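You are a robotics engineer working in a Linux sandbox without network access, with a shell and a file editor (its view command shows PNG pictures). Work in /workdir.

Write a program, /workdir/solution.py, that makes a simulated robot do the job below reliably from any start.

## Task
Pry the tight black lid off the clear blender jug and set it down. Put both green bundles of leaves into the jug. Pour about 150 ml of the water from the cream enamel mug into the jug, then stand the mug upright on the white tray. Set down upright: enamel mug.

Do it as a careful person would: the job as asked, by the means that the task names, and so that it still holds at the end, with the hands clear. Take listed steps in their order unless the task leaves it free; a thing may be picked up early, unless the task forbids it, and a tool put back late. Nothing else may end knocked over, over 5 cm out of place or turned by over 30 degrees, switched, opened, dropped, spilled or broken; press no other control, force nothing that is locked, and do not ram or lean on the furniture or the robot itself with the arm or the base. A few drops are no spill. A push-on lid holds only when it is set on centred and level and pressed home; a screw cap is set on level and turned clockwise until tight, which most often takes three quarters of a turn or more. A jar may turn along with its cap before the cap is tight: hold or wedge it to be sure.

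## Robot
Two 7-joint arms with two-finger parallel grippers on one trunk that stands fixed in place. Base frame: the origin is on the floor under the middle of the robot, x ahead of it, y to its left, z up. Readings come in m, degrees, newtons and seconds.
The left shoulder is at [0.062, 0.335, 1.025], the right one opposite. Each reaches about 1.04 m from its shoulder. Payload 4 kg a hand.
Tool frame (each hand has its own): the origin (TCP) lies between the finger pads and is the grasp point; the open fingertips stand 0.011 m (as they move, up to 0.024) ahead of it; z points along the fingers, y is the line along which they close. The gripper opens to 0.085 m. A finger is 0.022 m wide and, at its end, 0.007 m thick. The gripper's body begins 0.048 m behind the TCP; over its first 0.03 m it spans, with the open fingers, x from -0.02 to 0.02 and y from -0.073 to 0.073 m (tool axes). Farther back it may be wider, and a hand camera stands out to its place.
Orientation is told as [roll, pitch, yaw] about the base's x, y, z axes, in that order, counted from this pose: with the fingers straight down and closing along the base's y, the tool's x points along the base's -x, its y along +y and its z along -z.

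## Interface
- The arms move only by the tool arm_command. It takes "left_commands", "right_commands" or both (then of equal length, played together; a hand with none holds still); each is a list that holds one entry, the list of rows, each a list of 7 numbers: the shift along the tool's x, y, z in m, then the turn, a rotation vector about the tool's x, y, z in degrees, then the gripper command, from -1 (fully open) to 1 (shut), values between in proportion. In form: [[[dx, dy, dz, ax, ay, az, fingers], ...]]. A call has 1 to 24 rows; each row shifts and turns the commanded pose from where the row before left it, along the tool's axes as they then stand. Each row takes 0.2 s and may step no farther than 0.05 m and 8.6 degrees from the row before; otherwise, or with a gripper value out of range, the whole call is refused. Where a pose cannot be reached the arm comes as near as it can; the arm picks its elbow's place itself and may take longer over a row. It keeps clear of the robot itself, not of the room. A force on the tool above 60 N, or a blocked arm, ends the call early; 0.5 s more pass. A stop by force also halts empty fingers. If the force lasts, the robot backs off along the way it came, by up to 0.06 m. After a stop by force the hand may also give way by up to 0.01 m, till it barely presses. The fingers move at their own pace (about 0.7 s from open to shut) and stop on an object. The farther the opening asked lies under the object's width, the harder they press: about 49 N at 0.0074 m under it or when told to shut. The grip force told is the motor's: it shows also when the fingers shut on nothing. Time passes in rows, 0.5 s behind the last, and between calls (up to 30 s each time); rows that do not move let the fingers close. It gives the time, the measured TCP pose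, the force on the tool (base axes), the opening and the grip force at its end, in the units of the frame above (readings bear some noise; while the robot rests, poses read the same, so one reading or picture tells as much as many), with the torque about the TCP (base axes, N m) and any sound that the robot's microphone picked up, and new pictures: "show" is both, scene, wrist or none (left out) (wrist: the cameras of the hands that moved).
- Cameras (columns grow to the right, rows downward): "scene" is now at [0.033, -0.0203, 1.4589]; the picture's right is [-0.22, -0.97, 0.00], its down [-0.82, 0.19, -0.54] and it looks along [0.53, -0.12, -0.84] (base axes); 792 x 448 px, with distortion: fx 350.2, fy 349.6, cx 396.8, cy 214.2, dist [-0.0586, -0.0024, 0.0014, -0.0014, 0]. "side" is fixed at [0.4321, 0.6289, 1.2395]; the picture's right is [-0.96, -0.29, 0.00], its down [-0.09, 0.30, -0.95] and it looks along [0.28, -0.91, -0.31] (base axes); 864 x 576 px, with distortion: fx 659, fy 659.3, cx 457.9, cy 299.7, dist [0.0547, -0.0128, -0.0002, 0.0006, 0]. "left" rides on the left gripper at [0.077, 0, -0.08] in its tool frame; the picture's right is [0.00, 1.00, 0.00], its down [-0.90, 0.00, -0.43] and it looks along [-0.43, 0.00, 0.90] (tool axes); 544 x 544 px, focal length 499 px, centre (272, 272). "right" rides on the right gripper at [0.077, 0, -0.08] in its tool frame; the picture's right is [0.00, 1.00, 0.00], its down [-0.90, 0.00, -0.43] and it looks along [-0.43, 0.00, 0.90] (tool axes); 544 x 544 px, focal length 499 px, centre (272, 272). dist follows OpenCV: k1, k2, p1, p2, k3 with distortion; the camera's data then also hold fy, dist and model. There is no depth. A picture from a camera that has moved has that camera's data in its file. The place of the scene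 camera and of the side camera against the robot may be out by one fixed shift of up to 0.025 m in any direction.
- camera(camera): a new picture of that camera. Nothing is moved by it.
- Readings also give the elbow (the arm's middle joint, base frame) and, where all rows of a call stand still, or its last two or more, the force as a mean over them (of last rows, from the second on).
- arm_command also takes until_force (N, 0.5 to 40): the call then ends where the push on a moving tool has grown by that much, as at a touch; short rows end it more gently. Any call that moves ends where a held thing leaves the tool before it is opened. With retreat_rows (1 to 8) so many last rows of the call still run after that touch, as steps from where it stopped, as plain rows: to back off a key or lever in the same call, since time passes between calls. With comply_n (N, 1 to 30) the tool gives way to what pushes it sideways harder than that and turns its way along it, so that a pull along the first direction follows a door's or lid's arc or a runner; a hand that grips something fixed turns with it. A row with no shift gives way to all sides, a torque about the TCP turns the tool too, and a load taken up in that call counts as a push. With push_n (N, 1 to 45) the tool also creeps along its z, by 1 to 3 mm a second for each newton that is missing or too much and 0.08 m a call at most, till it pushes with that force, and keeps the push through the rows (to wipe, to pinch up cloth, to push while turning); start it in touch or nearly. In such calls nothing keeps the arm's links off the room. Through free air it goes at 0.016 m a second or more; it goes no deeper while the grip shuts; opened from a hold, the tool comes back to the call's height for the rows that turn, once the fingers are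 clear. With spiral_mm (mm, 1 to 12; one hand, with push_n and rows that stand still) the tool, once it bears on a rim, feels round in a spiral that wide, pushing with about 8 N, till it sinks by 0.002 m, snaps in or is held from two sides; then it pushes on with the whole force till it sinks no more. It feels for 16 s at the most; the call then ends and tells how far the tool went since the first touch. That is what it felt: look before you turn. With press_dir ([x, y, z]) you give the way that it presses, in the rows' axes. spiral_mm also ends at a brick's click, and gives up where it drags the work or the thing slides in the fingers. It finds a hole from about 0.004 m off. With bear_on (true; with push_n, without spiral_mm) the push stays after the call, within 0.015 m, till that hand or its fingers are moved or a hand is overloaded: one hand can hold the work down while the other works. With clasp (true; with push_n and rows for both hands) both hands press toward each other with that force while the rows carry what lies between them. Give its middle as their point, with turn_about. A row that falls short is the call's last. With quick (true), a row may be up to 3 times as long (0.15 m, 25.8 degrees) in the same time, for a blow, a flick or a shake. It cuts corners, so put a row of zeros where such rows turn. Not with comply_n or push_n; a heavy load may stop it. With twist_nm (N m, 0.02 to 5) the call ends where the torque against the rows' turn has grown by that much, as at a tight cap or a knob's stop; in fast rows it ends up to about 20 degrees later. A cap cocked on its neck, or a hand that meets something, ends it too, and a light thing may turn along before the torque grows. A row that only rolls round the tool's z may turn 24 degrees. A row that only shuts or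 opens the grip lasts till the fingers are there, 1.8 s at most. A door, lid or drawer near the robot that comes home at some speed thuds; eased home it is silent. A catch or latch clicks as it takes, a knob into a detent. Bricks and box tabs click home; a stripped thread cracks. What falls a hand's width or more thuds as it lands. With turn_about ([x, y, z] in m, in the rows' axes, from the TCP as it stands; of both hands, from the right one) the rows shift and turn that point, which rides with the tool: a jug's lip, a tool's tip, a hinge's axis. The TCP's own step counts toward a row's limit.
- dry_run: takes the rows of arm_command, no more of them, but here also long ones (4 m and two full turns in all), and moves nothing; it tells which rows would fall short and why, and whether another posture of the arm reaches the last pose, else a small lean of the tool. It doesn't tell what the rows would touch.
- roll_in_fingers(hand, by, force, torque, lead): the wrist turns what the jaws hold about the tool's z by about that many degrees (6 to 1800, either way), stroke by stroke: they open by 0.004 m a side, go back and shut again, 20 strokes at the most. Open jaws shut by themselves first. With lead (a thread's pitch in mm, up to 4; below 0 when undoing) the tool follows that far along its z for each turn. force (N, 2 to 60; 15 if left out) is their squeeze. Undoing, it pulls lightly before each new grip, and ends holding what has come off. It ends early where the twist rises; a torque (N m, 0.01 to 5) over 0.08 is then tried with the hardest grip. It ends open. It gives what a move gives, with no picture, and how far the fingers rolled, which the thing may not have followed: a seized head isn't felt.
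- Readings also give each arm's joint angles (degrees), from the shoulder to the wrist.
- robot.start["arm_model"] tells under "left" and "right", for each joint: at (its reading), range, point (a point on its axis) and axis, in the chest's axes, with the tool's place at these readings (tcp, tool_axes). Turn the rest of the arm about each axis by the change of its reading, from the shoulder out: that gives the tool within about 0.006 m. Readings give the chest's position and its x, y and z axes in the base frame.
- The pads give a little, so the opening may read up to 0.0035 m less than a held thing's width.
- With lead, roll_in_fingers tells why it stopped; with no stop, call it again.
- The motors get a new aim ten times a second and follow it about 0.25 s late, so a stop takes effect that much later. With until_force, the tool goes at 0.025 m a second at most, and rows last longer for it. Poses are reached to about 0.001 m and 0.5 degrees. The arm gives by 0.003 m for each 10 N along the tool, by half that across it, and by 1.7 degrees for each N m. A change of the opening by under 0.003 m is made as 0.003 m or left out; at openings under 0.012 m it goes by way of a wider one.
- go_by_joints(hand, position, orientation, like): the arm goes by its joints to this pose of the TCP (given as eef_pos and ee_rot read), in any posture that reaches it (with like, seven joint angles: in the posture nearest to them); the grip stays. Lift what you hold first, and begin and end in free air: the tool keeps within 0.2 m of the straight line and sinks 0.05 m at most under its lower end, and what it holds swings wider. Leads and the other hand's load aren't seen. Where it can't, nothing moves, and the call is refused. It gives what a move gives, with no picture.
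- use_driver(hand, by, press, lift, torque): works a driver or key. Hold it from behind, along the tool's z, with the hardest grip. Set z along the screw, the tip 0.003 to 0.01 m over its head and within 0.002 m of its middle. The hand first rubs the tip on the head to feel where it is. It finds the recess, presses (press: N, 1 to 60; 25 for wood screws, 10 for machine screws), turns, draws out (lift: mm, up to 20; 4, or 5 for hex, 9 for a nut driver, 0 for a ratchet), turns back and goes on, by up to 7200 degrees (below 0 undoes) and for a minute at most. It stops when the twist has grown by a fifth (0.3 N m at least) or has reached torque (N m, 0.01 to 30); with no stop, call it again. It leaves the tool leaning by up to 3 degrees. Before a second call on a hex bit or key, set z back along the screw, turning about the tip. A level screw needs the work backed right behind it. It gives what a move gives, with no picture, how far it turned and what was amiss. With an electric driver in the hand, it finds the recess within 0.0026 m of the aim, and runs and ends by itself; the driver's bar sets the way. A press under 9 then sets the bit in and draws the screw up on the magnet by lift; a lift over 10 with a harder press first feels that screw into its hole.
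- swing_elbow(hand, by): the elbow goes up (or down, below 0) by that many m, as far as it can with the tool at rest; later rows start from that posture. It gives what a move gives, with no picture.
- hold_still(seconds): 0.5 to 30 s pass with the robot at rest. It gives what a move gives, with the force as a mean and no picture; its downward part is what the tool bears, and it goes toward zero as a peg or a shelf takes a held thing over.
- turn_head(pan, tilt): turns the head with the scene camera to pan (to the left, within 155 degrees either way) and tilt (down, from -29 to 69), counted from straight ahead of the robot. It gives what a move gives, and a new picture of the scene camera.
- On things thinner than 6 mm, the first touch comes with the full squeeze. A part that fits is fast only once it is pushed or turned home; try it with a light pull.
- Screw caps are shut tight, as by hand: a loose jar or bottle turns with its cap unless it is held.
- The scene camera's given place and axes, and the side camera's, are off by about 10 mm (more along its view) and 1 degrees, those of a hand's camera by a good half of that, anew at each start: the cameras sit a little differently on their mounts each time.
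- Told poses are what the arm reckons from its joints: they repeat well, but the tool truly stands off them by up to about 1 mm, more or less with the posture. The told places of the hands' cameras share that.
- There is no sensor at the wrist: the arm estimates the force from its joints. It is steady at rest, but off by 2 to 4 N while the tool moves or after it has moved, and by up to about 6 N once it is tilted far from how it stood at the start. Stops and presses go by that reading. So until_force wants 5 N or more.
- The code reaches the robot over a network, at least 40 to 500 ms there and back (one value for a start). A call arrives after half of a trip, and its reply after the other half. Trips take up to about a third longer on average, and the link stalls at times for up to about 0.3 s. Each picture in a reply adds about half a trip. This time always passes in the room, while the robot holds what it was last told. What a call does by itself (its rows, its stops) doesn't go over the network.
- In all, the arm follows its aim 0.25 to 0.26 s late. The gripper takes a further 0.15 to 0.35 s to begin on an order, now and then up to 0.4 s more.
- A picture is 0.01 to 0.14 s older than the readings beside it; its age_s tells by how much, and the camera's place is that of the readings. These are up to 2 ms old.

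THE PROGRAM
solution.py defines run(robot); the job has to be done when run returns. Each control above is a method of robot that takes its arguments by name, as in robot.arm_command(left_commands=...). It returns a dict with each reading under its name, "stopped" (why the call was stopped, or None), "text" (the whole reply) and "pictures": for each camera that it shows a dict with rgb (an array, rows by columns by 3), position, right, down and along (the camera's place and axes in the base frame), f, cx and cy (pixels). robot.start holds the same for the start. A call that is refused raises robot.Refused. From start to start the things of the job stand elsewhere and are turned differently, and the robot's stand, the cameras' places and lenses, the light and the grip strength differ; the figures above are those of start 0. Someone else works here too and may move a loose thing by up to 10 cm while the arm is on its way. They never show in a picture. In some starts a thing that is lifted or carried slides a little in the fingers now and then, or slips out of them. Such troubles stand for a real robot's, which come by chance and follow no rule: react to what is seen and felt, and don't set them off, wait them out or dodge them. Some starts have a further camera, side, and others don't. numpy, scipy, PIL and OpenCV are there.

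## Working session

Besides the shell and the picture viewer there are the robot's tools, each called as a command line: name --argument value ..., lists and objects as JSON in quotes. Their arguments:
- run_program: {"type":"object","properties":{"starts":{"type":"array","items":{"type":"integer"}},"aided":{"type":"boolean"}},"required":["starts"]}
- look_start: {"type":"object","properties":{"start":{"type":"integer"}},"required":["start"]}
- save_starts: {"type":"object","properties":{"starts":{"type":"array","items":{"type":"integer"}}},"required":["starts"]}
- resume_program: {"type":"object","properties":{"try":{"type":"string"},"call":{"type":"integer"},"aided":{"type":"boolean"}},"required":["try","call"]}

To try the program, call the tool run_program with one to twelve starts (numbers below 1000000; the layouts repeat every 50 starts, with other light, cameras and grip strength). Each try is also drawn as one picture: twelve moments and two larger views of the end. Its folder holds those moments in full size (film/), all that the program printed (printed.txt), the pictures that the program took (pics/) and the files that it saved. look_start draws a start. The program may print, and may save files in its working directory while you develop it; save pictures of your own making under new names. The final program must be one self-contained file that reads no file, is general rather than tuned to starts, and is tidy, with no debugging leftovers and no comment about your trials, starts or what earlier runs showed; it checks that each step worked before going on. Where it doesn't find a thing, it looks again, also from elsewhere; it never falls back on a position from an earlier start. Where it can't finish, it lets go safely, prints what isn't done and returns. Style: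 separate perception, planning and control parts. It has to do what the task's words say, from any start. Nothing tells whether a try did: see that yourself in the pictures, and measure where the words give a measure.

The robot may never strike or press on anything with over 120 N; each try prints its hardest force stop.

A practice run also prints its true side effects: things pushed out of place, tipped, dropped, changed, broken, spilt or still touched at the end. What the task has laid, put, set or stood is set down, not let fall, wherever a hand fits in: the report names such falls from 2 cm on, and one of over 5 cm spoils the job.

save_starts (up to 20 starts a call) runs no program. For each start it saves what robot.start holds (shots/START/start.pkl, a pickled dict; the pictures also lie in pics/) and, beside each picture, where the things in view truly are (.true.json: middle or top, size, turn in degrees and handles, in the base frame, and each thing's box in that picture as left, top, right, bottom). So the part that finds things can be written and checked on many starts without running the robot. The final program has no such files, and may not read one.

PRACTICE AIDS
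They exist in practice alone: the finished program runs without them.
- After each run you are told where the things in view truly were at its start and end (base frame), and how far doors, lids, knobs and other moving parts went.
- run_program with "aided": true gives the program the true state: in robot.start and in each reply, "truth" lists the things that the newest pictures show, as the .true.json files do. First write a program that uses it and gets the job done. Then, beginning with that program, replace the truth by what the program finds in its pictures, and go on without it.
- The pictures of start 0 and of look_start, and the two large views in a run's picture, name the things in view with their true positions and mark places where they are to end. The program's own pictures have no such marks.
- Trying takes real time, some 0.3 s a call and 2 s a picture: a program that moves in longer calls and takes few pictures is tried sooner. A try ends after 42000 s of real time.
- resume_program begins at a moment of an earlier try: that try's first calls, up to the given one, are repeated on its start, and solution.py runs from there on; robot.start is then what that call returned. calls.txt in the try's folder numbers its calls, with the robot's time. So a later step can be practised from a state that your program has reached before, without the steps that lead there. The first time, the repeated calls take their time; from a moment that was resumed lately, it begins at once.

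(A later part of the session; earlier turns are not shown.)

```bash
cd /workdir && cat src/f_ctrl.py src/g_base.py
```

```text
# ======================================================================================
# Control
# ======================================================================================
SOFT_SQUEEZE = 7.5             # newtons; the jaws' least step adds about as much again
SLACK_SQUEEZE = 5.0            # a soft grip that has eased to this is tightened anew


class Link:
    """The robot's calls, its newest readings and the sounds that it has heard."""

    def __init__(self, robot):
        self.robot, self.readings, self.sounds = robot, robot.start, []

    def call(self, name, **arguments):
        try:
            reply = getattr(self.robot, name)(**arguments)
        except self.robot.Refused as refusal:
            raise Refused(f"{name} was refused: {refusal}") from None
        if "left_eef_pos" in reply:
            self.readings = reply
        if reply.get("heard"):
            self.sounds.append(str(reply["heard"]))
        return reply

    def heard(self, sound):
        return any(sound in heard for heard in self.sounds)

    def wait(self, seconds):
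        self.call("hold_still", seconds=seconds)


class Hand:
    """One arm with its gripper and camera. It keeps track of the commanded pose, its aim."""

    LEVEL_DOWN = np.diag([-1.0, 1.0, -1.0])        # the tool's axes at roll = pitch = yaw = 0

    def __init__(self, link, side):
        self.link, self.side = link, side
        self.arm = Arm(link.readings["arm_model"][side], np.array(link.readings["chest position"]))
        self.aim, self.opening = self.pose, FULL_OPENING
        self.mount_error = np.eye(4)
        self.load, self.held = None, None          # what it holds, and that thing's pose in the tool
        self.origin = None                         # the tool's pose when it took that thing
        self.way_out = None                        # where to draw back to from among the things

    def read(self, name):
        return np.array(self.link.readings[f"{self.side}_{name}"], float)

    @property
    def pose(self):
        axes = Rotation.from_euler("xyz", self.read("ee_rot"), degrees=True).as_matrix()
        return make_pose(self.read("eef_pos"), axes @ self.LEVEL_DOWN)

    @property
    def joints(self):
        return self.read("joint angles")

    @property
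    def gap(self):
        return float(self.read("finger_gap"))

    @property
    def squeeze(self):
        return float(self.read("grip_force"))

    @property
    def grips_something(self):
        return self.squeeze > 0.8 and self.gap > 0.002

    def take(self, load, pose):
        self.load, self.held, self.origin = load, np.linalg.inv(self.pose) @ pose, self.pose

    def picture(self):
        return self.link.call("camera", camera=self.side)["pictures"][self.side]

    def view(self):
        return View(self.picture(), self.mount_error)

    def send(self, steps, openings, **options):
        """Play rows of a step and an opening. Returns whether a touch that was asked for ended them."""
        fingers = np.clip(1 - 2 * np.broadcast_to(openings, len(steps)) / FULL_OPENING, -1, 1)
        rows = np.column_stack([steps, fingers]).tolist()
        reply = self.link.call("arm_command", **{f"{self.side}_commands": [rows]}, **options)
        stop = reply["stopped"]
        short = any("out of reach" in key for key in reply)
        if stop or short:
            self.aim = self.pose
        if stop and "left the tool" in stop:
            raise Slipped("it slipped out of the fingers")
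        if short or (stop and "as was asked" not in stop):
            raise Failed(stop or f"the {self.side} arm fell short of a pose")
        return bool(stop)

    def move(self, *keys, step=0.03, turn_step=6.0, **options):
        """Go straight from key pose to key pose; step and turn_step, per row, set the pace."""
        poses = densify(np.array([self.aim, *keys]), step, turn_step)
        changes = np.linalg.inv(poses[:-1]) @ poses[1:]
        steps = np.column_stack([changes[:, :3, 3],
                                 Rotation.from_matrix(changes[:, :3, :3]).as_rotvec(degrees=True)])
        for index in range(0, len(steps), 24):
            self.aim = poses[min(index + 24, len(steps))]
            if self.send(steps[index:index + 24], self.opening, **options):
                return True
        return False

    def settle(self, pose):
        """In free air, take out what the tool stands off this pose."""
        distance, angle = separation(self.pose, pose)
        if distance > 0.0012 or angle > 0.8:
            self.aim = self.pose
            self.move(pose, step=0.01, turn_step=3)
        self.aim = pose

    def set_opening(self, *openings):
        self.opening = openings[-1]
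        self.send(np.zeros((len(openings), 6)), openings)

    def go_by_joints(self, route, pose):
        """Follow a route of postures to a pose."""
        for joints in route[1:-1]:
            self.hop(joints, self.arm.forward(joints)[2])
        self.hop(route[-1], pose)

    def hop(self, joints, pose):
        """Go to a posture; the way is halved while it is long or bent, or the robot refuses it."""
        way = np.linspace(self.joints, joints, 9)
        tools, swing = self.arm.forward(way)[2], np.abs(way[-1] - way[0]).max()
        if swing < 90 and tools[:, 2, 3].min() > tools[[0, -1], 2, 3].min() - 0.03:
            angles = Rotation.from_matrix(pose[:3, :3] @ self.LEVEL_DOWN).as_euler("xyz", degrees=True)
            try:
                stop = self.link.call("go_by_joints", hand=self.side, position=pose[:3, 3].tolist(),
                                      orientation=angles.tolist(), like=joints.tolist())["stopped"]
            except Refused:
                if swing < 20:
                    return self.move(pose)
            else:
                self.aim = self.pose if stop else pose
                if stop:
                    raise (Slipped if "left the tool" in stop else Failed)(stop)
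                return
        self.hop(way[4], tools[4])
        self.hop(joints, pose)

    def feel_way(self, *keys):
        """Move among the things; a touch ends the step."""
        if self.move(*keys, step=0.005, turn_step=2, until_force=9):
            raise Failed(f"the {self.side} hand touched something on its way")

    def shut_on(self, load, pose, width, tolerance=0.005):
        self.set_opening(max(width - 0.012, 0))
        if abs(self.gap - width) > tolerance or self.squeeze < 15:
            raise Failed(f"the fingers did not close on the {load}")
        self.take(load, pose)

    def close_gently(self, widest, narrowest):
        """Meet a soft thing. The jaws' least step is 3 mm, so finer ones go back and forth."""
        self.set_opening(widest)
        while self.squeeze < 1.2 or self.gap < self.opening + 0.0004:
            if self.opening < narrowest:
                raise Failed("the fingers closed on nothing")
            with suppress(Slipped):
                self.set_opening(self.opening + 0.0032, self.opening - 0.0008)

    def tighten(self, squeeze):
        """Hold a soft thing just firmly enough to carry it."""
        while self.squeeze < squeeze:
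            if not self.grips_something:
                raise Slipped("it is not between the fingers")
            self.set_opening(self.opening - 0.0031)

    def pull_up(self, limit):
        """Pull on what is held until it gives, or ease off at this force; whether it gave."""
        self.link.sounds.clear()
        seated, resting = self.aim, self.read("ft_force")[2]
        for rise in np.arange(0.003, 0.05, 0.003):
            self.move(shifted(seated, rise * UP), step=0.0015)
            pull = resting - self.read("ft_force")[2]
            if self.link.heard("pop") or (rise > 0.02 and pull < 6):
                return True
            if pull > limit:
                break
        self.move(seated, step=0.003)
        return False

    def lower_to_touch(self, drop):
        """Lower a held thing until it rests; it is expected to after this drop."""
        level = self.aim[2, 3] - drop
        if drop > 0.008:
            self.move(shifted(self.aim, (0.006 - drop) * UP), step=0.004, until_force=6)
        for _ in range(4):
            before = self.aim[2, 3]
            if not self.move(shifted(self.aim, -0.03 * UP), step=0.0014, until_force=5):
                break
            if self.aim[2, 3] < level + 0.002 or self.aim[2, 3] > before - 0.002:
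                return
        raise Failed("nothing was felt under the held thing")

    def let_go(self, opening):
        self.load, self.held = None, None
        with suppress(Slipped):
            self.set_opening(min(opening, FULL_OPENING))

    def draw_back(self):
        way_out, self.way_out = self.way_out, None
        if way_out is not None:
            self.move(way_out, step=0.012, turn_step=3)


class Workspace:
    """The two hands and the world's model: going places and finding things."""

    def __init__(self, robot):
        self.link = Link(robot)
        self.left, self.right = Hand(self.link, "left"), Hand(self.link, "right")
        self.world = World()
        self.random = np.random.default_rng(0)
        self.setbacks = 0              # failed tries at the present step
        self.watch = None              # a hand with its camera on the jug, its pose and what it saw

    # ---- going places ----

    def other(self, hand):
        return self.left if hand is self.right else self.right

    def other_arm(self, hand):
        other = self.other(hand)
        return other.arm.solids(other.joints, other.gap)

    def balls(self, hand):
        """The hand as it is, with what it holds."""
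        load = {"lid": LID_BALLS, "mug": MUG_BALLS, "bundle": BUNDLE_BALLS}.get(hand.load)
        return np.vstack([hand_balls(hand.gap)] + ([] if load is None else [carried(load, hand.held)]))

    def travel(self, hand, plans, what):
        """Go through free air to the start of the first plan that has a way there.

        After a setback, the plans that would come first are put last, so that it isn't repeated."""
        hand.draw_back()
        solids = self.world.solids() + BODY + self.other_arm(hand)
        put_last = list(itertools.islice(plans, 2 * self.setbacks))
        for plan in itertools.chain(itertools.islice(plans, 6), put_last):
            route = find_route(hand.arm, hand.joints, plan.first, self.balls(hand), solids, self.random)
            if route:
                hand.go_by_joints(route, plan.keys[0])
                return plan
        raise NoWay(f"the {hand.side} arm has no way to {what}")

    def reach(self, hand, options, what, without=(), from_here=False):
        """Choose one of the options and, unless it starts from here, go to its start.

        If none will do, the other hand makes room."""
        try:
            solids = self.world.solids(*without) + BODY + self.other_arm(hand)
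            plans = search(hand.arm, hand.joints, options, self.balls(hand), solids, from_here)
            plan = first(plans) if from_here else self.travel(hand, plans, what)
            if plan is None:
                raise NoWay(f"the {hand.side} arm has no way to {what}")
            return plan
        except NoWay:
            if self.other(hand).load or not self.park(self.other(hand)):
                raise
        return self.reach(hand, options, what, without, from_here)

    def park(self, hand):
        """Take the hand out to its side, where its camera sees only the floor; whether it moved."""
        side = 1 if hand is self.left else -1
        pose = make_pose([0.24, 0.9 * side, 1.08], tool_axes(72 * side, 45))
        away = separation(hand.pose, pose)[0] > 0.02
        if away:
            self.travel(hand, search(hand.arm, hand.joints, [Option([pose])], self.balls(hand), BODY), "rest")
        return away

    def stand_aside(self, hand):
        """Take a free hand that is near the jug back to in front of its shoulder."""
        side = 1 if hand is self.left else -1
        if not hand.load and distance_2d(hand.pose[:3, 3], self.world.jug[:3, 3]) < 0.35:
            self.reach(hand, [Option([make_pose([0.42, y * side, 1.12], tool_axes(azimuth * side, 50))], -y)
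                              for y in (0.25, 0.4) for azimuth in (-45, -15, 15)], "a place to wait")

    def calibrate(self, hand):
        self.park(hand)
        shots = []
        for opening in (0.025, 0.06, FULL_OPENING):
            hand.set_opening(opening)
            shots.append((hand.picture(), hand.pose, hand.gap))
        hand.mount_error = fit_mount_error(shots)

    # ---- finding things ----

    def look(self, hand, target, distances, dips, azimuth=None):
        hand.draw_back()
        if not hand.load and hand.opening < FULL_OPENING:
            hand.set_opening(FULL_OPENING)
        self.reach(hand, look_options(target, distances, dips, azimuth), "a place to look from")
        return hand.view()

    def overview(self, pan=-5):
        """The head's view of the whole counter, with free hands out of the way."""
        for hand in (self.left, self.right):
            if not hand.load:
                self.park(hand)
        return View(self.link.call("turn_head", pan=pan, tilt=42)["pictures"]["scene"])

    def locate(self, name, near, spot, inspect):
        """Inspect the place where a thing should be; failing that, spot it anew from the head."""
        for pan, dips in ((-5, (85, 75, 65, 55)), (8, (70, 60, 80, 50)), (-18, (55, 45, 65))):
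            for fresh in ([False, True] if near is not None else [True]):
                near = spot(self.overview(pan)) if fresh else near
                with suppress(NoWay):
                    found = None if near is None else inspect(near, dips)
                    if found is not None:
                        return found
            near = None
        raise Missing(f"the {name} was not found")

    @property
    def counter(self):
        """The middle of the counter's free part, and its half size."""
        return (self.world.front + 0.22, self.world.oven_side + 0.55), (0.21, 0.58)

    def with_handle(self, hand, vessel, view, foot, known):
        """A vessel's pose; known is its last one, if any.

        One that is new or has moved is looked at from more sides until its handle is clear."""
        sightings = [(view, foot)]
        yaw, lead = find_handle(vessel, sightings)
        if known is not None and distance_2d(foot, known[:3, 3]) < 0.012:
            last = azimuth_of(known[:3, 0])
            return standing_pose(foot, yaw if lead > 0.35 and abs(wrap(yaw - last)) < 25 else last)
        for azimuth in (0, -45, 45):
            if lead < 0.35:
                middle = foot + 0.7 * vessel.height * UP
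                sightings.append((self.look(hand, middle, (0.36, 0.42), (50, 60), azimuth), foot))
                yaw, lead = find_handle(vessel, sightings)
        if lead > 0.2:
            return standing_pose(foot, yaw)
        return None if known is None else make_pose(foot, known[:3, :3])

    def locate_room(self):
        """The counter, the oven and the wooden box, and roughly where all the rest is."""
        world, view = self.world, self.overview()
        world.front = find_counter_front(view)
        world.oven_side = find_oven_side(view, world.front) + 0.04
        middle, half = self.counter
        tray, _ = find_tray(view, middle, half)
        box, _ = find_box(view, (middle[0], 0.4), (0.15, 0.3))
        world.mug = make_pose(at_height(spot_mug(view, middle, half)[0], COUNTER_Z))
        world.jug = make_pose(at_height(self.spot_jug(view), COUNTER_Z))
        world.tray = standing_pose(at_height(tray, TRAY_FLOOR_Z), tray[2])
        world.bundles = self.sight_bundles(view, middle, half)

        corner = np.array([world.front + 0.25, world.oven_side + 0.2, COUNTER_Z])
        view = self.look(self.right, corner, (0.58, 0.64), (55, 60), -15)
        world.front = find_counter_front(view)
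        world.oven_side = find_oven_side(view, world.front)
        view = self.look(self.left, at_height(box, BOX_TOP_Z), (0.45, 0.5), (70, 60, 50))
        box, _ = find_box(view, box, (0.06, 0.06))
        world.box = standing_pose(at_height(box, COUNTER_Z), box[2])

    def sight_tray(self, view, near):
        place, clarity = find_tray(view, near, (0.12, 0.12))
        return standing_pose(at_height(place, TRAY_FLOOR_Z), place[2]) if clarity > 0.3 else None

    def locate_tray(self):
        def inspect(near, dips):
            view = self.look(self.left, at_height(near, COUNTER_Z), (0.52, 0.58, 0.46), np.array(dips) - 10)
            return self.sight_tray(view, near)

        self.world.tray = self.locate("tray", self.world.tray[:3, 3],
                                      lambda view: find_tray(view, *self.counter)[0], inspect)

    def spot_jug(self, view):
        middle, half = self.counter
        if self.world.lid_on:
            return find_lid(view, at_height(middle, COUNTER_Z + JUG.height), half)[0]
        return find_rim(view, JUG, at_height(middle, COUNTER_Z), half)[0]

    def sight_jug(self, view, near, span):
        """The jug's foot if it shows clearly in this view, else None."""
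        if self.world.lid_on:
            place, clarity = find_lid(view, near + JUG.height * UP, (span, span))
            return self.world.on_surface(place) if clarity > 0.33 else None
        place, clarity = find_rim(view, JUG, near, (span, span))
        return self.world.on_surface(place) if clarity > 0.28 else None

    def locate_jug(self):
        """Find the jug from above; returns the view that shows it."""
        world, known = self.world, self.world.jug if self.world.surveyed else None

        def inspect(near, dips):
            near = world.on_surface(near)
            world.jug = make_pose(near, world.jug[:3, :3])
            view = self.look(self.right, near + (JUG.height + 0.015) * UP, (0.27, 0.23, 0.32), dips)
            foot = self.sight_jug(view, near, 0.12)
            if foot is None:
                return None
            world.jug = make_pose(foot, world.jug[:3, :3])
            pose = self.with_handle(self.right, JUG, view, foot, known)
            return None if pose is None else (pose, view)

        world.jug, view = self.locate("jug", world.jug[:3, 3], self.spot_jug, inspect)
        world.surveyed = True
        return view

    @property
    def watcher(self):
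        """The hand that still has its camera on the open jug, if any."""
        if self.watch and separation(self.watch[0].pose, self.watch[1])[0] < 0.005:
            return self.watch[0]
        return None

    def watch_jug(self, hand):
        """Find the open jug and the leaves in it, and leave this hand's camera on it."""
        world = self.world
        if self.watcher is hand:
            return
        self.stand_aside(self.left)
        from_above, near = self.locate_jug(), world.jug[:3, 3]
        if hand is self.left:
            self.stand_aside(self.right)
        for azimuth in (45, 15, 75):
            view = self.look(hand, near + JUG.height * UP, (0.36, 0.42, 0.3), (45, 55, 65),
                             azimuth if hand is self.right else -azimuth)
            foot = self.sight_jug(view, near, 0.03)
            if foot is not None and distance_2d(foot, near) < 0.012:
                world.leaves = find_leaves(from_above, view, world.jug)
                self.watch = hand, hand.pose, foot
                return
        raise Failed("the open jug does not show from the side")

    def locate_lid(self):
        """Find the loose lid, on the jug's rim or lower down."""
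        world = self.world

        def inspect(near, dips):
            for level in (world.seated_lid[:3, 3], world.on_surface(near)):
                view = self.look(self.right, level + LID_HEIGHT * UP, (0.32, 0.27, 0.38), dips)
                place, clarity = find_lid(view, level, (0.06, 0.06) if level[2] > 0.9 else (0.16, 0.16))
                if clarity > 0.33:
                    return make_pose(place if level[2] > 0.9 else world.on_surface(place))
            return None

        def spot(view):
            return find_lid(view, at_height(self.counter[0], COUNTER_Z), self.counter[1])[0]

        world.lid = self.locate("lid", world.lid[:3, 3], spot, inspect)

    def locate_mug(self):
        world, known = self.world, self.world.mug if self.world.surveyed else None

        def inspect(near, dips):
            near = world.on_surface(near)
            world.mug = make_pose(near, world.mug[:3, :3])
            view = self.look(self.left, near + MUG.height * UP, (0.26, 0.22, 0.32), dips)
            foot, clarity = find_rim(view, MUG, near, (0.12, 0.12))
            return self.with_handle(self.left, MUG, view, foot, known) if clarity > 0.45 else None

        world.mug = self.locate("mug", world.mug[:3, 3], lambda view: spot_mug(view, *self.counter)[0], inspect)

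    def sight_bundles(self, view, near, half):
        """The poses of the bundles that lie about; what shows through the jug doesn't count."""
        height = self.world.on_surface(near)[2] + BUNDLE_R
        places = find_bundles(view, at_height(near, height), half, self.world.jug)
        return [standing_pose(self.world.on_surface(place) + BUNDLE_R * UP, place[2]) for place in places]

    def nearest_hand(self, point):
        return self.left if point[1] > -0.12 else self.right

    def locate_bundles(self):
        """Look where the bundles should be, then from the head, then all along the counter."""
        world = self.world

        def middle_of(poses):
            close = [pose[:3, 3] for pose in poses if distance_2d(pose[:3, 3], poses[0][:3, 3]) < 0.12]
            return np.mean(close, axis=0) if close else None

        def inspect(near, dips):
            view = self.look(self.nearest_hand(near), near, (0.3, 0.26, 0.36), dips)
            return self.sight_bundles(view, near, (0.2, 0.2)) or None

        def sweep():
            for y, azimuth in itertools.product(world.jug[1, 3] + np.array([0, 0.3, -0.2, 0.6]), (-45, 45)):
                spot = np.array([world.front + 0.25, max(y, world.oven_side + 0.15), COUNTER_Z])
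                with suppress(NoWay):
                    view = self.look(self.nearest_hand(spot), spot, (0.5, 0.56), (70, 60, 50), azimuth)
                    near = middle_of(self.sight_bundles(view, spot, (0.25, 0.3)))
                    if near is not None:
                        return inspect(near, (85, 75, 65, 55)) or self.sight_bundles(view, near, (0.2, 0.2))
            raise Missing("no bundle was found")

        try:
            world.bundles = self.locate("bundle", middle_of(world.bundles),
                                        lambda view: middle_of(self.sight_bundles(view, *self.counter)), inspect)
        except Missing:
            world.bundles = sweep()
```

```bash
cd /workdir && cat src/d_plan.py; cat dev/overlay.py; cat dev/lg.sh
```

```text
# ======================================================================================
# Planning: solids, the arm's model and path search
# ======================================================================================

@dataclass
class Box:
    pose: np.ndarray
    half: np.ndarray

    @classmethod
    def between(cls, low, high):
        low, high = np.array(low), np.array(high)
        return cls(make_pose((low + high) / 2), (high - low) / 2)

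    def distance(self, points):
        excess = np.abs((points - self.pose[:3, 3]) @ self.pose[:3, :3]) - self.half
        outside = np.maximum(excess, 0)
        deepest = np.maximum(np.maximum(excess[:, 0], excess[:, 1]), excess[:, 2])
        return np.sqrt(np.einsum("ij,ij->i", outside, outside)) + np.minimum(deepest, 0)


@dataclass
class Rod:
    start: np.ndarray
    end: np.ndarray
    radius: float

    def distance(self, points):
        span = np.subtract(self.end, self.start)
        offset = points - self.start
        offset = offset - np.clip(offset @ span / (span @ span), 0, 1)[:, None] * span
        return np.sqrt(np.einsum("ij,ij->i", offset, offset)) - self.radius


@dataclass
class Lathe:
    """A wall round an upright axis; its profile is a rod in (radius, height)."""
    axis: np.ndarray
    profile: Rod

    def distance(self, points):
        radius = np.hypot(points[:, 0] - self.axis[0], points[:, 1] - self.axis[1])
        return self.profile.distance(np.column_stack([radius, points[:, 2]]))


class Cloud:
    def __init__(self, points, radius):
        self.tree, self.radius = cKDTree(points), radius

    def distance(self, points):
        return np.minimum(self.tree.query(points, distance_upper_bound=0.1)[0], 0.1) - self.radius


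def clearance(centres, radii, solids):
    """Least distance from sets of balls (..., balls, 3) to the solids."""
    points = centres.reshape(-1, 3)
    nearest = np.full(len(points), 1.0)
    for solid in solids:
        np.minimum(nearest, solid.distance(points), out=nearest)
    return (nearest.reshape(centres.shape[:-1]) - radii).min(axis=-1)


def clearance_along(paths, balls, solids):
    """Least clearance of balls that ride along paths (..., poses, 4, 4)."""
    return clearance(transform(paths, balls[:, :3]), balls[:, 3], solids).min(axis=-1)


def fingertip_reach(opening):
    """How far the fingertips stand ahead of the TCP; they swing forward as they close."""
    return np.sqrt(0.0572 ** 2 - (0.0376 - (FULL_OPENING - opening) / 2) ** 2) - 0.0321


def hand_balls(opening):
    """Balls (x, y, z, radius) in the tool frame that cover gripper, camera and wrist."""
    tip, pad = fingertip_reach(opening), opening / 2
    finger = [(0.007, pad + 0.004, tip - 0.004, 0.0045), (0.006, pad + 0.005, tip - 0.014, 0.0055),
              (0.005, pad + 0.0075, tip - 0.026, 0.0075), (0.004, pad + 0.012, tip - 0.039, 0.0115),
              (0.005, pad + 0.021, tip - 0.051, 0.012), (0.004, pad / 2 + 0.036, -0.056, 0.015),
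              (0.0, 0.052, -0.078, 0.02), (0.0, 0.02, -0.072, 0.021)]
    balls = {(x * a, y * b, z, r) for x, y, z, r in finger for a in (1, -1) for b in (1, -1)}
    body = [(0, 0, -0.105, 0.041), (0, 0, -0.14, 0.046), (0, 0, -0.18, 0.052),
            (0, 0, -0.225, 0.054), (0, 0, -0.268, 0.058), (0, 0, -0.309, 0.068),
            (0.083, 0, -0.093, 0.025), (0.055, 0, -0.11, 0.018),
            (0.055, 0.025, -0.165, 0.028), (0.055, -0.025, -0.165, 0.028)]
    return np.array(sorted(balls) + body)


def carried(balls, pose):
    """Balls of a thing, restated in the frame in which the thing has this pose."""
    return np.column_stack([transform(pose, balls[:, :3]), balls[:, 3]])


class Arm:
    """Kinematics of one arm. All methods take whole arrays of postures or poses."""

    SWIVELS = np.radians([-75, -50, -25, 0, 25, 50, 75])
    LINK_RADIUS = 0.066
    HAND = 0.309               # from the wrist to the TCP
    WRIST_REACH = 0.732
    LEVER = 0.3                # metres that count as much as one radian

    def __init__(self, model, chest):
        self.low, self.high = np.array(model["range"], float).T
        self.points, self.axes = np.array(model["point"]) + chest, unit(model["axis"])
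        axes = Rotation.from_matrix(np.transpose(model["tool_axes"])).as_matrix()
        self.tool = make_pose(np.array(model["tcp"]) + chest, axes)
        self.points, self.axes, self.tool = self.forward(-np.array(model["at"], float))
        self.shoulder = self.points[1]

    def forward(self, joints):
        """A point on each joint's axis, the axes, and the tool's pose."""
        angles = np.radians(joints)[..., None, None]
        frame = np.broadcast_to(np.eye(4), joints.shape[:-1] + (4, 4))
        points, axes = [], []
        for index, (point, axis) in enumerate(zip(self.points, self.axes)):
            points.append(frame[..., :3, :3] @ point + frame[..., :3, 3])
            axes.append(frame[..., :3, :3] @ axis)
            twist = np.zeros((4, 4))
            twist[:3, :3] = np.cross(np.eye(3), axis)
            twist[:3, 3] = np.cross(point, axis)
            angle = angles[..., index, :, :]
            frame = frame @ (np.eye(4) + np.sin(angle) * twist + (1 - np.cos(angle)) * (twist @ twist))
        return np.stack(points, -2), np.stack(axes, -2), frame @ self.tool

    def postures(self, poses):
        """Rough postures (poses, choices, 7) with various elbow places and both wrist bends."""
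        upper, fore, hand = np.diff([*self.points[[1, 3, 5], 2], self.tool[2, 3]])
        reach = (poses[:, :3, 3] - hand * poses[:, :3, 2] - self.shoulder)[:, None]
        length = np.clip(np.linalg.norm(reach, axis=-1, keepdims=True), 0.15, upper + fore - 1e-4)
        line = unit(reach)
        aside = unit(np.cross(UP, line))
        outward = (np.cos(self.SWIVELS)[:, None] * np.cross(line, aside)
                   + np.sin(self.SWIVELS)[:, None] * aside)
        lift = np.arccos((upper ** 2 + length ** 2 - fore ** 2) / (2 * upper * length))
        bend = np.arccos((length ** 2 - upper ** 2 - fore ** 2) / (2 * upper * fore))
        hinge = np.cross(outward, line)

        def link_axes(angle):
            along = np.cos(angle) * line + np.sin(angle) * outward
            return np.stack([np.cross(hinge, along), hinge, along], -1)

        def ball_joint(axes):
            return np.degrees(np.stack([np.arctan2(axes[..., 1, 2], axes[..., 0, 2]),
                                        np.arccos(np.clip(axes[..., 2, 2], -1, 1)),
                                        np.arctan2(axes[..., 2, 1], -axes[..., 2, 0])], -1))

        def mirrored(angles):
            return wrap(angles * [1, -1, 1] + [180, 0, 180])

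        shoulder = ball_joint(link_axes(lift))
        shoulder = np.where(np.abs(shoulder[..., 2:]) > 120, mirrored(shoulder), shoulder)
        elbow = np.broadcast_to(np.degrees(bend), shoulder[..., :1].shape)
        wrist = ball_joint(np.swapaxes(link_axes(lift - bend), -1, -2)
                           @ poses[:, None, :3, :3] @ self.tool[:3, :3].T)
        branches = [np.concatenate([shoulder, elbow, angles], -1) for angles in (wrist, mirrored(wrist))]
        return np.concatenate(branches, 1) * np.round(self.axes[:, 1] + self.axes[:, 2])

    def converge(self, joints, poses, rounds):
        """Least joint motion toward the poses, as the robot makes it; also what is left."""
        for _ in range(rounds):
            points, axes, tool = self.forward(joints)
            error = np.concatenate([poses[..., :3, 3] - tool[..., :3, 3],
                                    self.LEVER * turn_between(tool, poses)], -1)
            columns = np.concatenate([np.cross(axes, tool[..., None, :3, 3] - points),
                                      self.LEVER * axes], -1)
            gram = np.swapaxes(columns, -1, -2) @ columns + 1e-5 * np.eye(6)
            change = (columns @ np.linalg.solve(gram, error[..., None]))[..., 0]
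            joints = joints + np.clip(np.degrees(change), -25, 25)
        return joints, np.linalg.norm(error, axis=-1)

    def track(self, joints, paths):
        """Postures along the paths (n, steps, 4, 4), and the worst miss on each."""
        postures, miss = [], 0
        for index in range(paths.shape[1]):
            joints, error = self.converge(joints, paths[:, index], 2 if index else 4)
            postures.append(joints)
            miss = np.maximum(miss, error)
        return np.stack(postures, 1), miss

    def slack(self, joints):
        """Degrees to the nearest joint limit; the elbow also has to stay bent."""
        room = np.minimum(joints - self.low, self.high - joints).min(axis=-1)
        return np.minimum(room, joints[..., 3] - 10)

    def strain(self, joints):
        """How far postures are from the easy ones, with the elbow up and ahead."""
        return (((joints[..., 2] / 150) ** 2 + (joints[..., 4] / 250) ** 2)
                + np.clip(10 - joints[..., 1], 0, None) / 60)

    def link_clearance(self, points, solids):
        shares = np.array([0.25, 0.5, 0.75, 1.0])[:, None]
        shoulder, elbow, wrist = (points[..., None, index, :] for index in (1, 3, 5))
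        centres = np.concatenate([shoulder + shares[1:] * (elbow - shoulder),
                                  elbow + shares[:3] * (wrist - elbow)], -2)
        return clearance(centres, self.LINK_RADIUS, solids)

    def solids(self, joints, opening):
        """This arm as an obstacle to the other."""
        points, _, tool = self.forward(joints)
        tip, pad = fingertip_reach(opening), opening / 2
        rods = [((0, 0, -0.309), (0, 0, -0.105), 0.055), ((0, -0.05, -0.07), (0, 0.05, -0.07), 0.025),
                ((0.08, 0, -0.09), (0.05, 0, -0.165), 0.035),
                ((0, pad, tip - 0.012), (0, pad + 0.015, -0.04), 0.016),
                ((0, -pad, tip - 0.012), (0, -pad - 0.015, -0.04), 0.016)]
        return ([Rod(points[1], points[3], 0.07), Rod(points[3], points[5], 0.07)]
                + [Rod(*transform(tool, np.array([a, b])), radius) for a, b, radius in rods])


@dataclass
class Option:
    """One way to do a step: the tool's key poses, how little it is liked, and its details."""
    keys: list
    cost: float = 0.0
    detail: object = None


@dataclass
class Plan:
    """An option that the arm can follow, from the posture first to the posture last."""
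    keys: list
    cost: float
    detail: object
    first: np.ndarray
    last: np.ndarray


def first(plans):
    return next(iter(plans), None)


def shortfall(value, wanted):
    return np.clip(1 - value / wanted, 0, None)


def search(arm, joints, options, balls, solids, from_here=False):
    """Yield the options that can be followed without a collision, as plans, good ones first.

    Each option begins in a posture of its own, or with from_here in the given one."""
    def within_reach(option):
        wrists = np.array([key[:3, 3] - Arm.HAND * key[:3, 2] for key in option.keys[from_here:]])
        return np.linalg.norm(wrists - arm.shoulder, axis=-1).max() < Arm.WRIST_REACH

    options = sorted(filter(within_reach, options), key=lambda option: option.cost)
    for index in range(0, len(options), 100):
        yield from try_options(arm, joints, options[index:index + 100], balls, solids, from_here)


def try_options(arm, joints, options, balls, solids, from_here):
    paths = densify(np.array([option.keys for option in options]), 0.025, 8)
    room = clearance_along(paths, balls, solids)
    cost = np.array([option.cost for option in options]) + shortfall(room, 0.015)
    free = np.flatnonzero(room > 0)
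    if not len(free):
        return []
    starts = np.tile(joints, (len(free), 1, 1)) if from_here else arm.postures(paths[free, 0])
    owner, starts = np.repeat(free, starts.shape[1]), starts.reshape(-1, 7)
    cost = cost[owner] + np.abs(starts - joints).mean(axis=1) / 150 + arm.strain(starts)
    trial = np.flatnonzero(arm.slack(starts) > (-90 if from_here else 6))
    trial = trial[np.argsort(cost[trial] + 1.5 * shortfall(arm.slack(starts[trial]), 30) ** 2)[:500]]
    if not len(trial):
        return []

    postures, miss = arm.track(starts[trial], paths[owner[trial]])
    slack = arm.slack(postures)[:, from_here:].min(axis=1)
    room = arm.link_clearance(arm.forward(postures)[0], solids).min(axis=1)
    total = cost[trial] + 1.5 * shortfall(slack, 30) ** 2 + 1.5 * shortfall(room, 0.06) ** 2
    plans = {}
    for index in np.argsort(total):
        if miss[index] < 0.008 and slack[index] > 4 and room[index] > 0:
            option = options[owner[trial[index]]]
            plans.setdefault(id(option), Plan(option.keys, total[index], option.detail,
                                              postures[index, 0], postures[index, -1]))
    return list(plans.values())


def find_route(arm, start, goal, balls, solids, random):
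    """Postures that lead from start to goal in free air, by way of two others; or None."""
    shares = np.linspace(0, 1, 13)[1:, None]
    best = np.linspace(start, goal, 4)[None]
    for spread in (0, 15, 35, 20, 10, 5):
        routes = np.repeat(best, 80 if spread else 1, axis=0)
        noise = random.normal(0, spread, (len(routes) - 1, 3, 7))
        routes[1:, 1:3] += noise[:, :1] * 0.8 + noise[:, 1:] * 0.6
        routes[:, 1:3] = np.clip(routes[:, 1:3], arm.low + 6, arm.high - 6)
        legs = np.diff(routes, axis=1)
        postures = (routes[:, :3, None] + shares * legs[:, :, None]).reshape(len(routes), -1, 7)
        points, _, tools = arm.forward(postures)
        room = np.minimum(clearance(transform(tools, balls[:, :3]), balls[:, 3], solids),
                          arm.link_clearance(points, solids))
        travel = np.linalg.norm(np.diff(tools[..., :3, 3], axis=1), axis=-1)
        cost = (30 * (shortfall(room[:, 1:], 0.05) ** 2 * (travel + 0.003)).sum(axis=1)
                + travel.sum(axis=1) + np.linalg.norm(legs, axis=-1).sum(axis=1) / 300
                + 100 * np.clip(-room.min(axis=1), 0, None))
        index = np.argmin(cost)
        best, room = routes[index][None], room[index]
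        if not spread and room.min() > min(0.035, room[0] - 0.002, room[-1] - 0.002):
            return [start, goal]
    return list(best[0]) if room.min() > min(0.005, room[0] - 0.001, room[-1] - 0.001) else None



# ---------------- development overlay ----------------
import pickle,time,warnings,sys,traceback
warnings.simplefilter('ignore')
np.set_printoptions(precision=4,suppress=True,linewidth=200)
LOG=open('log.txt','w');REC=[];TRUTH={};ST={'n':0,'job':None,'cpu':time.process_time()}
def log(*a):
    j=ST['job'];t=j.link.readings.get('time_s',0) if j else 0
    print(f"[{ST['n']} t={t:.0f}]",*a,file=LOG,flush=True)
def short(v):
    if isinstance(v,View): return f'view{v.n}'
    if isinstance(v,np.ndarray) and v.shape==(4,4):
        z=v[:3,2];return f'P({v[0,3]:.3f},{v[1,3]:.3f},{v[2,3]:.3f} x@{azimuth_of(v[:3,0]):.0f} z@{azimuth_of(z):.0f}/{-np.degrees(np.arcsin(z[2])):.0f})'
    if isinstance(v,np.ndarray): return str(v) if v.size<10 else f'arr{v.shape}'
    if isinstance(v,(list,tuple)): return '['+', '.join(short(x) for x in v[:6])+']'
    if isinstance(v,(float,np.floating)): return f'{v:.4g}'
    if isinstance(v,Vessel): return 'JUG' if v is JUG else 'MUG'
    if isinstance(v,Pour): return f'pour az{v.azimuth} pt{v.point}'
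    if isinstance(v,Plan): return f'plan c={v.cost:.2f} {short(v.keys)} q={v.first.round()} {short(v.detail) if not isinstance(v.detail,list) else ""}'
    if isinstance(v,Hand): return v.side
    return str(v)[:60]
def note(o):
    out=[];nb=0
    for t in o.get('truth') or []:
        k=t['name']
        if not any(w in k for w in('blender jug','blender lid','bundle','enamel','draining')): continue
        v=np.array([*t.get('centre',t.get('top')),t.get('yaw',0),t.get('tilt',0)],float)
        if 'draining' in k: v[2]=0
        if 'bundle' in k:
            seen=TRUTH.setdefault('bundles',[])
            if not any(np.abs(v[:3]-s[:3]).max()<0.004 for s in seen): out.append(f'bundle {v}');seen.append(v)
            continue
        if k not in TRUTH or np.abs((TRUTH[k]-v)*[1,1,1,.001,.001]).max()>0.0025: out.append(f'{k} {v}');TRUTH[k]=v
    if out: log('   TRUTH',*out)
_call=Link.call
def call(self,name,**a):
    try: r=_call(self,name,**a)
    except Refused as e:
        h=a.get('hand');log('    REFUSED',e,h and self.readings[h+'_joint angles'],h and np.round(a['like']),h and self.readings[h+'_eef_pos'],h and np.round(a['position'],3));raise
    ST['n']+=1;note(r)
    if name=='arm_command':
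        s='left' if 'left_commands' in a else 'right';rows=a[s+'_commands'][0]
        if ST.get('verbose',1): log('    ',s[0],len(rows),'p',np.array(r[s+'_eef_pos']),'F',r[s+'_ft_force'],'open %.4f'%((1-rows[-1][6])/2*.085),'gap',r[s+'_finger_gap'],r[s+'_grip_force'],r['stopped'] or '',r.get('heard') or '')
    elif r.get('stopped') or r.get('heard'): log('    ',name,r.get('stopped'),r.get('heard'))
    return r
Link.call=call
_vinit=View.__init__
def vinit(self,picture,mount_error=np.eye(4)):
    _vinit(self,picture,mount_error);self.n=ST['n']
    self.src=(dict(picture,rgb=cv2.imencode('.png',np.asarray(picture['rgb']))[1]),mount_error)
View.__init__=vinit
def pack(v):
    if isinstance(v,View): return ('VIEW',v.n,v.src)
    if isinstance(v,Vessel): return 'JUG' if v is JUG else 'MUG'
    if isinstance(v,(list,tuple)): return [pack(x) for x in v]
    return v
def spy(name):
    f=globals()[name]
    def g(*a,**k):
        r=f(*a,**k);log('  ',name,short(a[:3]),'->',short(r));REC.append((name,pack(a),pack(r),{k:np.copy(v) for k,v in TRUTH.items()}));return r
    globals()[name]=g
for _n in 'find_counter_front find_oven_side find_tray find_box spot_mug find_rim find_lid find_handle find_bundles find_leaves fit_held_mug find_water'.split(): spy(_n)
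SNAP=[]
def snapshot(job,name):
    import copy
    hands={h.side:({k:v for k,v in h.__dict__.items() if k not in('link','arm')},h.arm.__dict__) for h in(job.left,job.right)}
    rest={k:v for k,v in job.__dict__.items() if k not in('link','left','right','world')}
    if rest.get('watch'): rest['watch']=(rest['watch'][0].side,*rest['watch'][1:])
    SNAP.append((ST['n'],name,pickle.dumps((hands,job.world.__dict__,rest,TRUTH))))
def restore(robot,blob):
    hands,world,rest,truth=pickle.loads(blob);TRUTH.update(truth)
    job=Job.__new__(Job);job.link=Link(robot);job.__dict__.update(rest);job.world=World();job.world.__dict__.update(world)
    for side,(d,arm) in hands.items():
        h=Hand.__new__(Hand);h.__dict__.update(d);h.link=job.link;h.arm=Arm.__new__(Arm);h.arm.__dict__.update(arm);setattr(job,side,h)
    if job.watch: job.watch=(getattr(job,job.watch[0]),*job.watch[1:])
    ST['job']=job;return job
def spym(cls,name,enter=False):
    f=getattr(cls,name)
    def g(self,*a,**k):
        if enter: log('==',name);snapshot(self,name)
        c=time.process_time();r=f(self,*a,**k)
        if not enter: log(' ',name,short([x for x in a if isinstance(x,(str,Hand,np.ndarray))]),'->',short(r),'cpu %.1f'%(time.process_time()-c))
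        return r
    g.__name__=name;setattr(cls,name,g)
for _n in 'survey pry_lid set_lid_down load_bundle pour_water stand_mug return_jug recover carry_jug take_bundle take_mug insert_bundle put_back tip_mug'.split(): spym(Job,_n,True)
for _n in 'travel workable measure_water'.split(): spym(Job,_n)
_reach=Job.reach
def reach(self,hand,options,what,without=(),from_here=False):
    r=_reach(self,hand,options,what,without,from_here)
    if from_here: log('  reach',what,short(r))
    return r
Job.reach=reach
_jinit=Job.__init__
def jinit(self,robot):
    _jinit(self,robot);ST['job']=self;note(robot.start)
Job.__init__=jinit
_print=print
def print(*a,**k):
    e=sys.exc_info()[1]
    if e is not None and not isinstance(e,Failed) and 'file' not in k: log(traceback.format_exc())
    if 'file' not in k: log('PRINT',*a);_print(f"[{ST['n']}]",*a)
    else: _print(*a,**k)
_run=run
def run(robot):
    try:
        if 'RESUME' in globals():
            ST['n']=RESUME[0];experiment(restore(robot,RESUME[1]))
        else: _run(robot)
    except Exception: print('CRASH')
    pickle.dump(REC,open('rec.pkl','wb'));pickle.dump(SNAP,open('snap.pkl','wb'));log('cpu total',time.process_time()-ST['cpu'])
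#!/bin/bash
# usage: lg.sh rundir from to [v]
f=$(ls -d /workdir/runs/$1* | head -1)/log.txt
awk -v a=$2 -v b=$3 '{n=substr($1,2)+0; if(n>=a&&n<=b) print}' $f | { if [ -z "$4" ]; then grep -vE '\] +[lr] [0-9]+ p '; else cat; fi; } | sed -E 's/ +/ /g; s/0\.([0-9])/.\1/g' | cut -c1-${W:-230}
```

```bash
cd /workdir && cat dev/geo.py dev/water.py; ls runs | tail -20; ls runs/028_start4 runs/028_start4/pics | head -60; W=200 bash dev/lg.sh 028_start4 135 200
```

```text
import sys;sys.path.insert(0,'/workdir/dev')
from rec import *
from scipy.optimize import least_squares
from scipy import ndimage
def edge_pts(v,C,r,ang,img,sign,w=10):
    P=C+S.circle(r,0,ang);p=v.project(P);n=S.unit(v.project(C+S.circle(r*1.01,0,ang))-p)
    t=np.arange(-w,w+.01,.25);q=(p[:,None]+t[:,None]*n[:,None]).astype(np.float32)
    val=cv2.remap(img,q,None,cv2.INTER_LINEAR,borderValue=np.nan)
    g=sign*ndimage.gaussian_filter1d(val,4,axis=1,order=1,mode='nearest');ok=~np.isnan(g).any(1)
    i=np.argmax(np.nan_to_num(g),1);return q[np.arange(len(q)),i][ok].astype(float)
def resid(v,C,r,pts):
    d=np.column_stack([(pts-v.centre)/v.focal,np.ones(len(pts))])@v.pose[:3,:3].T
    s=(C[2]-v.eye[2])/d[:,2];X=v.eye+s[:,None]*d
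    return (np.hypot(*(X-C)[:,:2].T)-r)/s*499
def fit(v,C,r,ang,img,sign,free='xyz',ws=(14,7,4)):
    x=np.array([*C,r]);idx=['xyzr'.index(c) for c in free]
    for w in ws:
        pts=edge_pts(v,x[:3],x[3],ang,img,sign,w)
        def f(y):
            z=x.copy();z[idx]=y;return resid(v,z[:3],z[3],pts)
        o=least_squares(f,x[idx],loss='cauchy',f_scale=.7,x_scale=.001);x[idx]=o.x
    return x,np.median(np.abs(o.fun)),len(pts)
if __name__=='__main__':
  for run,name,a,r,t in recs(sys.argv[1],'fit_held_mug','find_rim'):
    v=a[0]
    if name=='find_rim':
        if a[1] is not S.MUG: continue
        C=r[0]+[0,0,.0885]
    else:
        m=t[[k for k in t if 'enamel' in k][0]]
        if m[4]>.5: continue
        C=S.transform(r[0],np.array([[0,0,.0885]]))[0]
    az=S.azimuth_of(C-v.eye);steep=np.hypot(*(C-v.eye)[:2])<.05 and name=='find_rim'
    x,e,n=fit(v,C,.04,az+np.arange(-100,101,2.) if not steep else np.arange(0,360,2.),v.light,-1)
    xi,ei,_=fit(v,x[:3],.0368,az+np.arange(-180,180,2.),v.light,1,'r',(4,3))
    blue=np.ascontiguousarray(np.log(v.rgb[...,2]/v.rgb[...,0]))
    ml,_=S.find_water(v,S.make_pose(x[:3]-[0,0,.0885]));W=x[:3]+[0,0,-.0885+.003+ml/1e6/np.pi/.037**2]
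    ang=az+(np.arange(0,360,2.) if steep else np.arange(-80,81,2.))
    out=[]
    for free in ('z','zr','xyz'):
        y,ew,_=fit(v,W,.0365,ang,blue,-1,free,(8,5,3));out.append(f'{free}:{((y[:3]-x[:3])*1000).round(1)} r{y[3]*1000:.1f} e{ew:.2f}')
    print(run[9:],v.n,name[:8],'d%.3f'%np.linalg.norm(x[:3]-v.eye),'z%.4f'%x[2],'e%.2f'%e,'rin%.1f'%(xi[3]*1000),*out)
import sys;sys.path.insert(0,'/workdir/dev')
from rec import *
ims=[]
for pat in sys.argv[1].split(','):
  pat,_,sel=pat.partition(':');sel=[int(x) for x in sel.split('+') if x]
  for run,name,a,r,t in recs(pat,'find_water'):
    v,mug=a[:2]
    if sel and v.n not in sel: continue
    if len(sys.argv)>4:
        mug=S.fit_held_mug(v,mug)[0];r=S.find_water(v,mug)
    rim=S.transform(mug,S.circle(S.MUG.rim_r,.09,np.arange(0,360,20)))
    d=r[0]/1e6/np.pi/.037**2+.003
    lev=S.transform(mug,np.array([[0,0,d]]))+S.circle(.037,0,np.arange(0,360,20))
    g=min(200/np.percentile(v.raw,95),2.5)
    im=crop(v,rim,int(sys.argv[3]),12,[(rim,(0,0,255)),(lev,(0,255,0))],g)
    cv2.putText(im,f'{run[9:]} {r[0]:.0f} {r[1]:.2f}',(40,12),0,.45,(0,255,255),1);ims.append(im)
sheet(ims,int(sys.argv[2]))
025_start14
025_start16
025_start18
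025_start2
025_start24
025_start26
025_start3
025_start4
025_start6
025_start8
026_start0
026_start14
026_start4
026_start8
027_start0
027_start4
028_start0
028_start14
028_start4
028_start8
runs/028_start4:
calls.txt
film
film.png
log.txt
pics
printed.txt
rec.pkl
snap.pkl
solution.py

runs/028_start4/pics:
000_left.json
000_left.png
000_right.json
000_right.png
000_scene.json
000_scene.png
000_side.json
000_side.png
005_right.json
005_right.png
007_right.json
007_right.png
010_right.json
010_right.png
015_left.json
015_left.png
017_left.json
017_left.png
020_left.json
020_left.png
021_scene.json
021_scene.png
026_right.json
026_right.png
029_left.json
029_left.png
031_left.json
031_left.png
034_left.json
034_left.png
036_left.json
036_left.png
039_right.json
039_right.png
050_right.json
050_right.png
054_right.json
054_right.png
076_right.json
076_right.png
084_right.json
084_right.png
089_right.json
089_right.png
093_left.json
093_left.png
096_left.json
096_left.png
[135 t=282] find_rim [view135, MUG, [.786 .2659 .76 ]] -> [[.7865 .2663 .76 ], .7561]
[139 t=290] TRUTH enamel cup [ .789 .249 .825 -84. 0. ]
[141 t=293] fit_held_mug [view141, P(.786,.266,.779 x@-84 z@-27/-90)] -> [P(.783,.268,.780 x@-84 z@-55/-85), .4779]
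[141 t=293] find_water [view141, P(.783,.268,.780 x@-84 z@-55/-85)] -> [212.5, .1105]
[141 t=293] measure_water [] -> 212.5 cpu .9
[141 t=293] reach pour plan c=3.42 [P(.786,.268,.851 x@-72 z@-72/30), P(.786,.268,1.074 x@-72 z@-72/30), P(.701,-.389,1.074 x@-49 z@-44/25), P(.697,-.393,1.084 x@-5 z@-56/23), P(.699,-.391,1.055 x@13 
[142 t=300] TRUTH enamel cup [ .773 .119 1.05 -79. 1. ]
[143 t=305] TRUTH enamel cup [ .734 -.231 1.049 -65. 4. ]
[144 t=308] TRUTH enamel cup [ .713 -.405 1.05 -58. 5. ]
[146 t=310] fit_held_mug [view146, P(.703,-.393,1.004 x@-57 z@170/-90)] -> [P(.706,-.391,1.003 x@-57 z@-168/-87), .6235]
[146 t=310] find_water [view146, P(.706,-.391,1.003 x@-57 z@-168/-87)] -> [212.5, .1242]
[146 t=310] measure_water [] -> 212.5 cpu 1.0
[147 t=310] find_rim [view147, JUG, [ .7116 -.3707 .76 ]] -> [[ .7116 -.3707 .76 ], .5468]
[147 t=310] == tip_mug
[148 t=318] TRUTH enamel cup [ .699 -.419 1.045 -51. 45. ]
[149 t=323] TRUTH enamel cup [ .7 -.417 1.043 -48. 60. ]
[150 t=327] TRUTH enamel cup [ .703 -.415 1.045 -46. 70. ]
[152 t=334] TRUTH enamel cup [ .712 -.407 1.051 -58. 3. ]
[154 t=336] fit_held_mug [view154, P(.703,-.393,1.005 x@-57 z@-114/-90)] -> [P(.703,-.395,1.005 x@-57 z@119/-88), .6269]
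[154 t=336] find_water [view154, P(.703,-.395,1.005 x@-57 z@119/-88)] -> [88.6, .1036]
[154 t=336] measure_water [] -> 88.6 cpu 1.0
[155 t=336] find_rim [view155, JUG, [ .7116 -.3707 .76 ]] -> [[ .7114 -.3707 .76 ], .5436]
[155 t=336] == tip_mug
[156 t=343] TRUTH enamel cup [ .701 -.416 1.043 -49. 62. ]
[157 t=348] TRUTH enamel cup [ .704 -.413 1.045 -47. 74. ]
[159 t=355] TRUTH enamel cup [ .712 -.405 1.051 -58. 2. ]
[161 t=358] fit_held_mug [view161, P(.703,-.392,1.005 x@-57 z@-105/-90)] -> [P(.703,-.390,1.005 x@-57 z@-92/-88), .6259]
[161 t=358] find_water [view161, P(.703,-.390,1.005 x@-57 z@-92/-88)] -> [74.83, .08468]
[161 t=358] measure_water [] -> 74.83 cpu .9
[162 t=358] find_rim [view162, JUG, [ .7116 -.3707 .76 ]] -> [[ .7112 -.3706 .76 ], .5203]
[162 t=358] == tip_mug
[163 t=364] TRUTH enamel cup [ .702 -.416 1.044 -48. 65. ]
[164 t=369] TRUTH enamel cup [ .707 -.412 1.047 -45. 78. ]
[166 t=376] TRUTH bundle [ .727 -.35 .855 110. 98. ] enamel cup [ .711 -.407 1.051 -58. 3. ]
[168 t=378] fit_held_mug [view168, P(.702,-.393,1.005 x@-57 z@-21/-90)] -> [P(.702,-.394,1.006 x@-57 z@74/-89), .6279]
[168 t=378] find_water [view168, P(.702,-.394,1.006 x@-57 z@74/-89)] -> [61.07, .08045]
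[168 t=378] measure_water [] -> 61.07 cpu .9
[168 t=378] PRINT Poured about 151 ml.
[168 t=378] == stand_mug
[168 t=378] reach the tray plan c=1.00 [P(.700,-.390,1.076 x@-44 z@-45/27), P(.700,-.390,1.076 x@-44 z@-45/27), P(.720,.040,1.076 x@-45 z@-45/27), P(.720,.040,.846 x@-45 z@-45/27), P(.676,.084,.879 x@
[169 t=386] TRUTH enamel cup [ .727 -.065 1.053 -58. 2. ]
[170 t=388] TRUTH enamel cup [ .731 .024 1.052 -58. 2. ]
[171 t=390] travel [right, a place to look from] -> plan c=.73 [P(.521,-.287,1.050 x@60 z@60/24)] q=[-32. 24. 0. 115. -72. 74. 137.] None cpu .0
[172 t=390] find_tray [view172, [.6945 .0125 .764 ], [.12, .12]] -> [[ .697 .0095 1.3 ], .6671]
[173 t=394] TRUTH enamel cup [ .731 .025 .823 -58. 2. ]
[174 t=396] TRUTH enamel cup [ .731 .025 .817 -58. 2. ]
[175 t=398] TRUTH enamel cup [ .731 .025 .811 -58. 2. ]
[180 t=411] travel [left, a place to look from] -> plan c=.71 [P(.694,.086,1.007 x@-60 z@-60/64)] q=[ 12. 40. -0. 62. -22. 62. 55.] None cpu .7
[181 t=411] find_rim [view181, MUG, [.7217 .0381 .764 ]] -> [[.7212 .0382 .764 ], .6863]
[181 t=411] find_handle [MUG, [[view181, [.7212 .0382 .764 ]]]] -> [-60, .06266]
[181 t=411] == return_jug
[182 t=416] travel [left, rest] -> plan c=.26 [P(.240,.900,1.080 x@72 z@72/45)] q=[-73. 13. -0. 102. -2. 19. 2.] None cpu .0
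[184 t=424] travel [right, rest] -> plan c=.31 [P(.240,-.900,1.080 x@-72 z@-72/45)] q=[-73. 13. -0. 102. -2. 19. 2.] None cpu .0
[184 t=424] PRINT All done.
[184 t=424] cpu total 2.522219107
```

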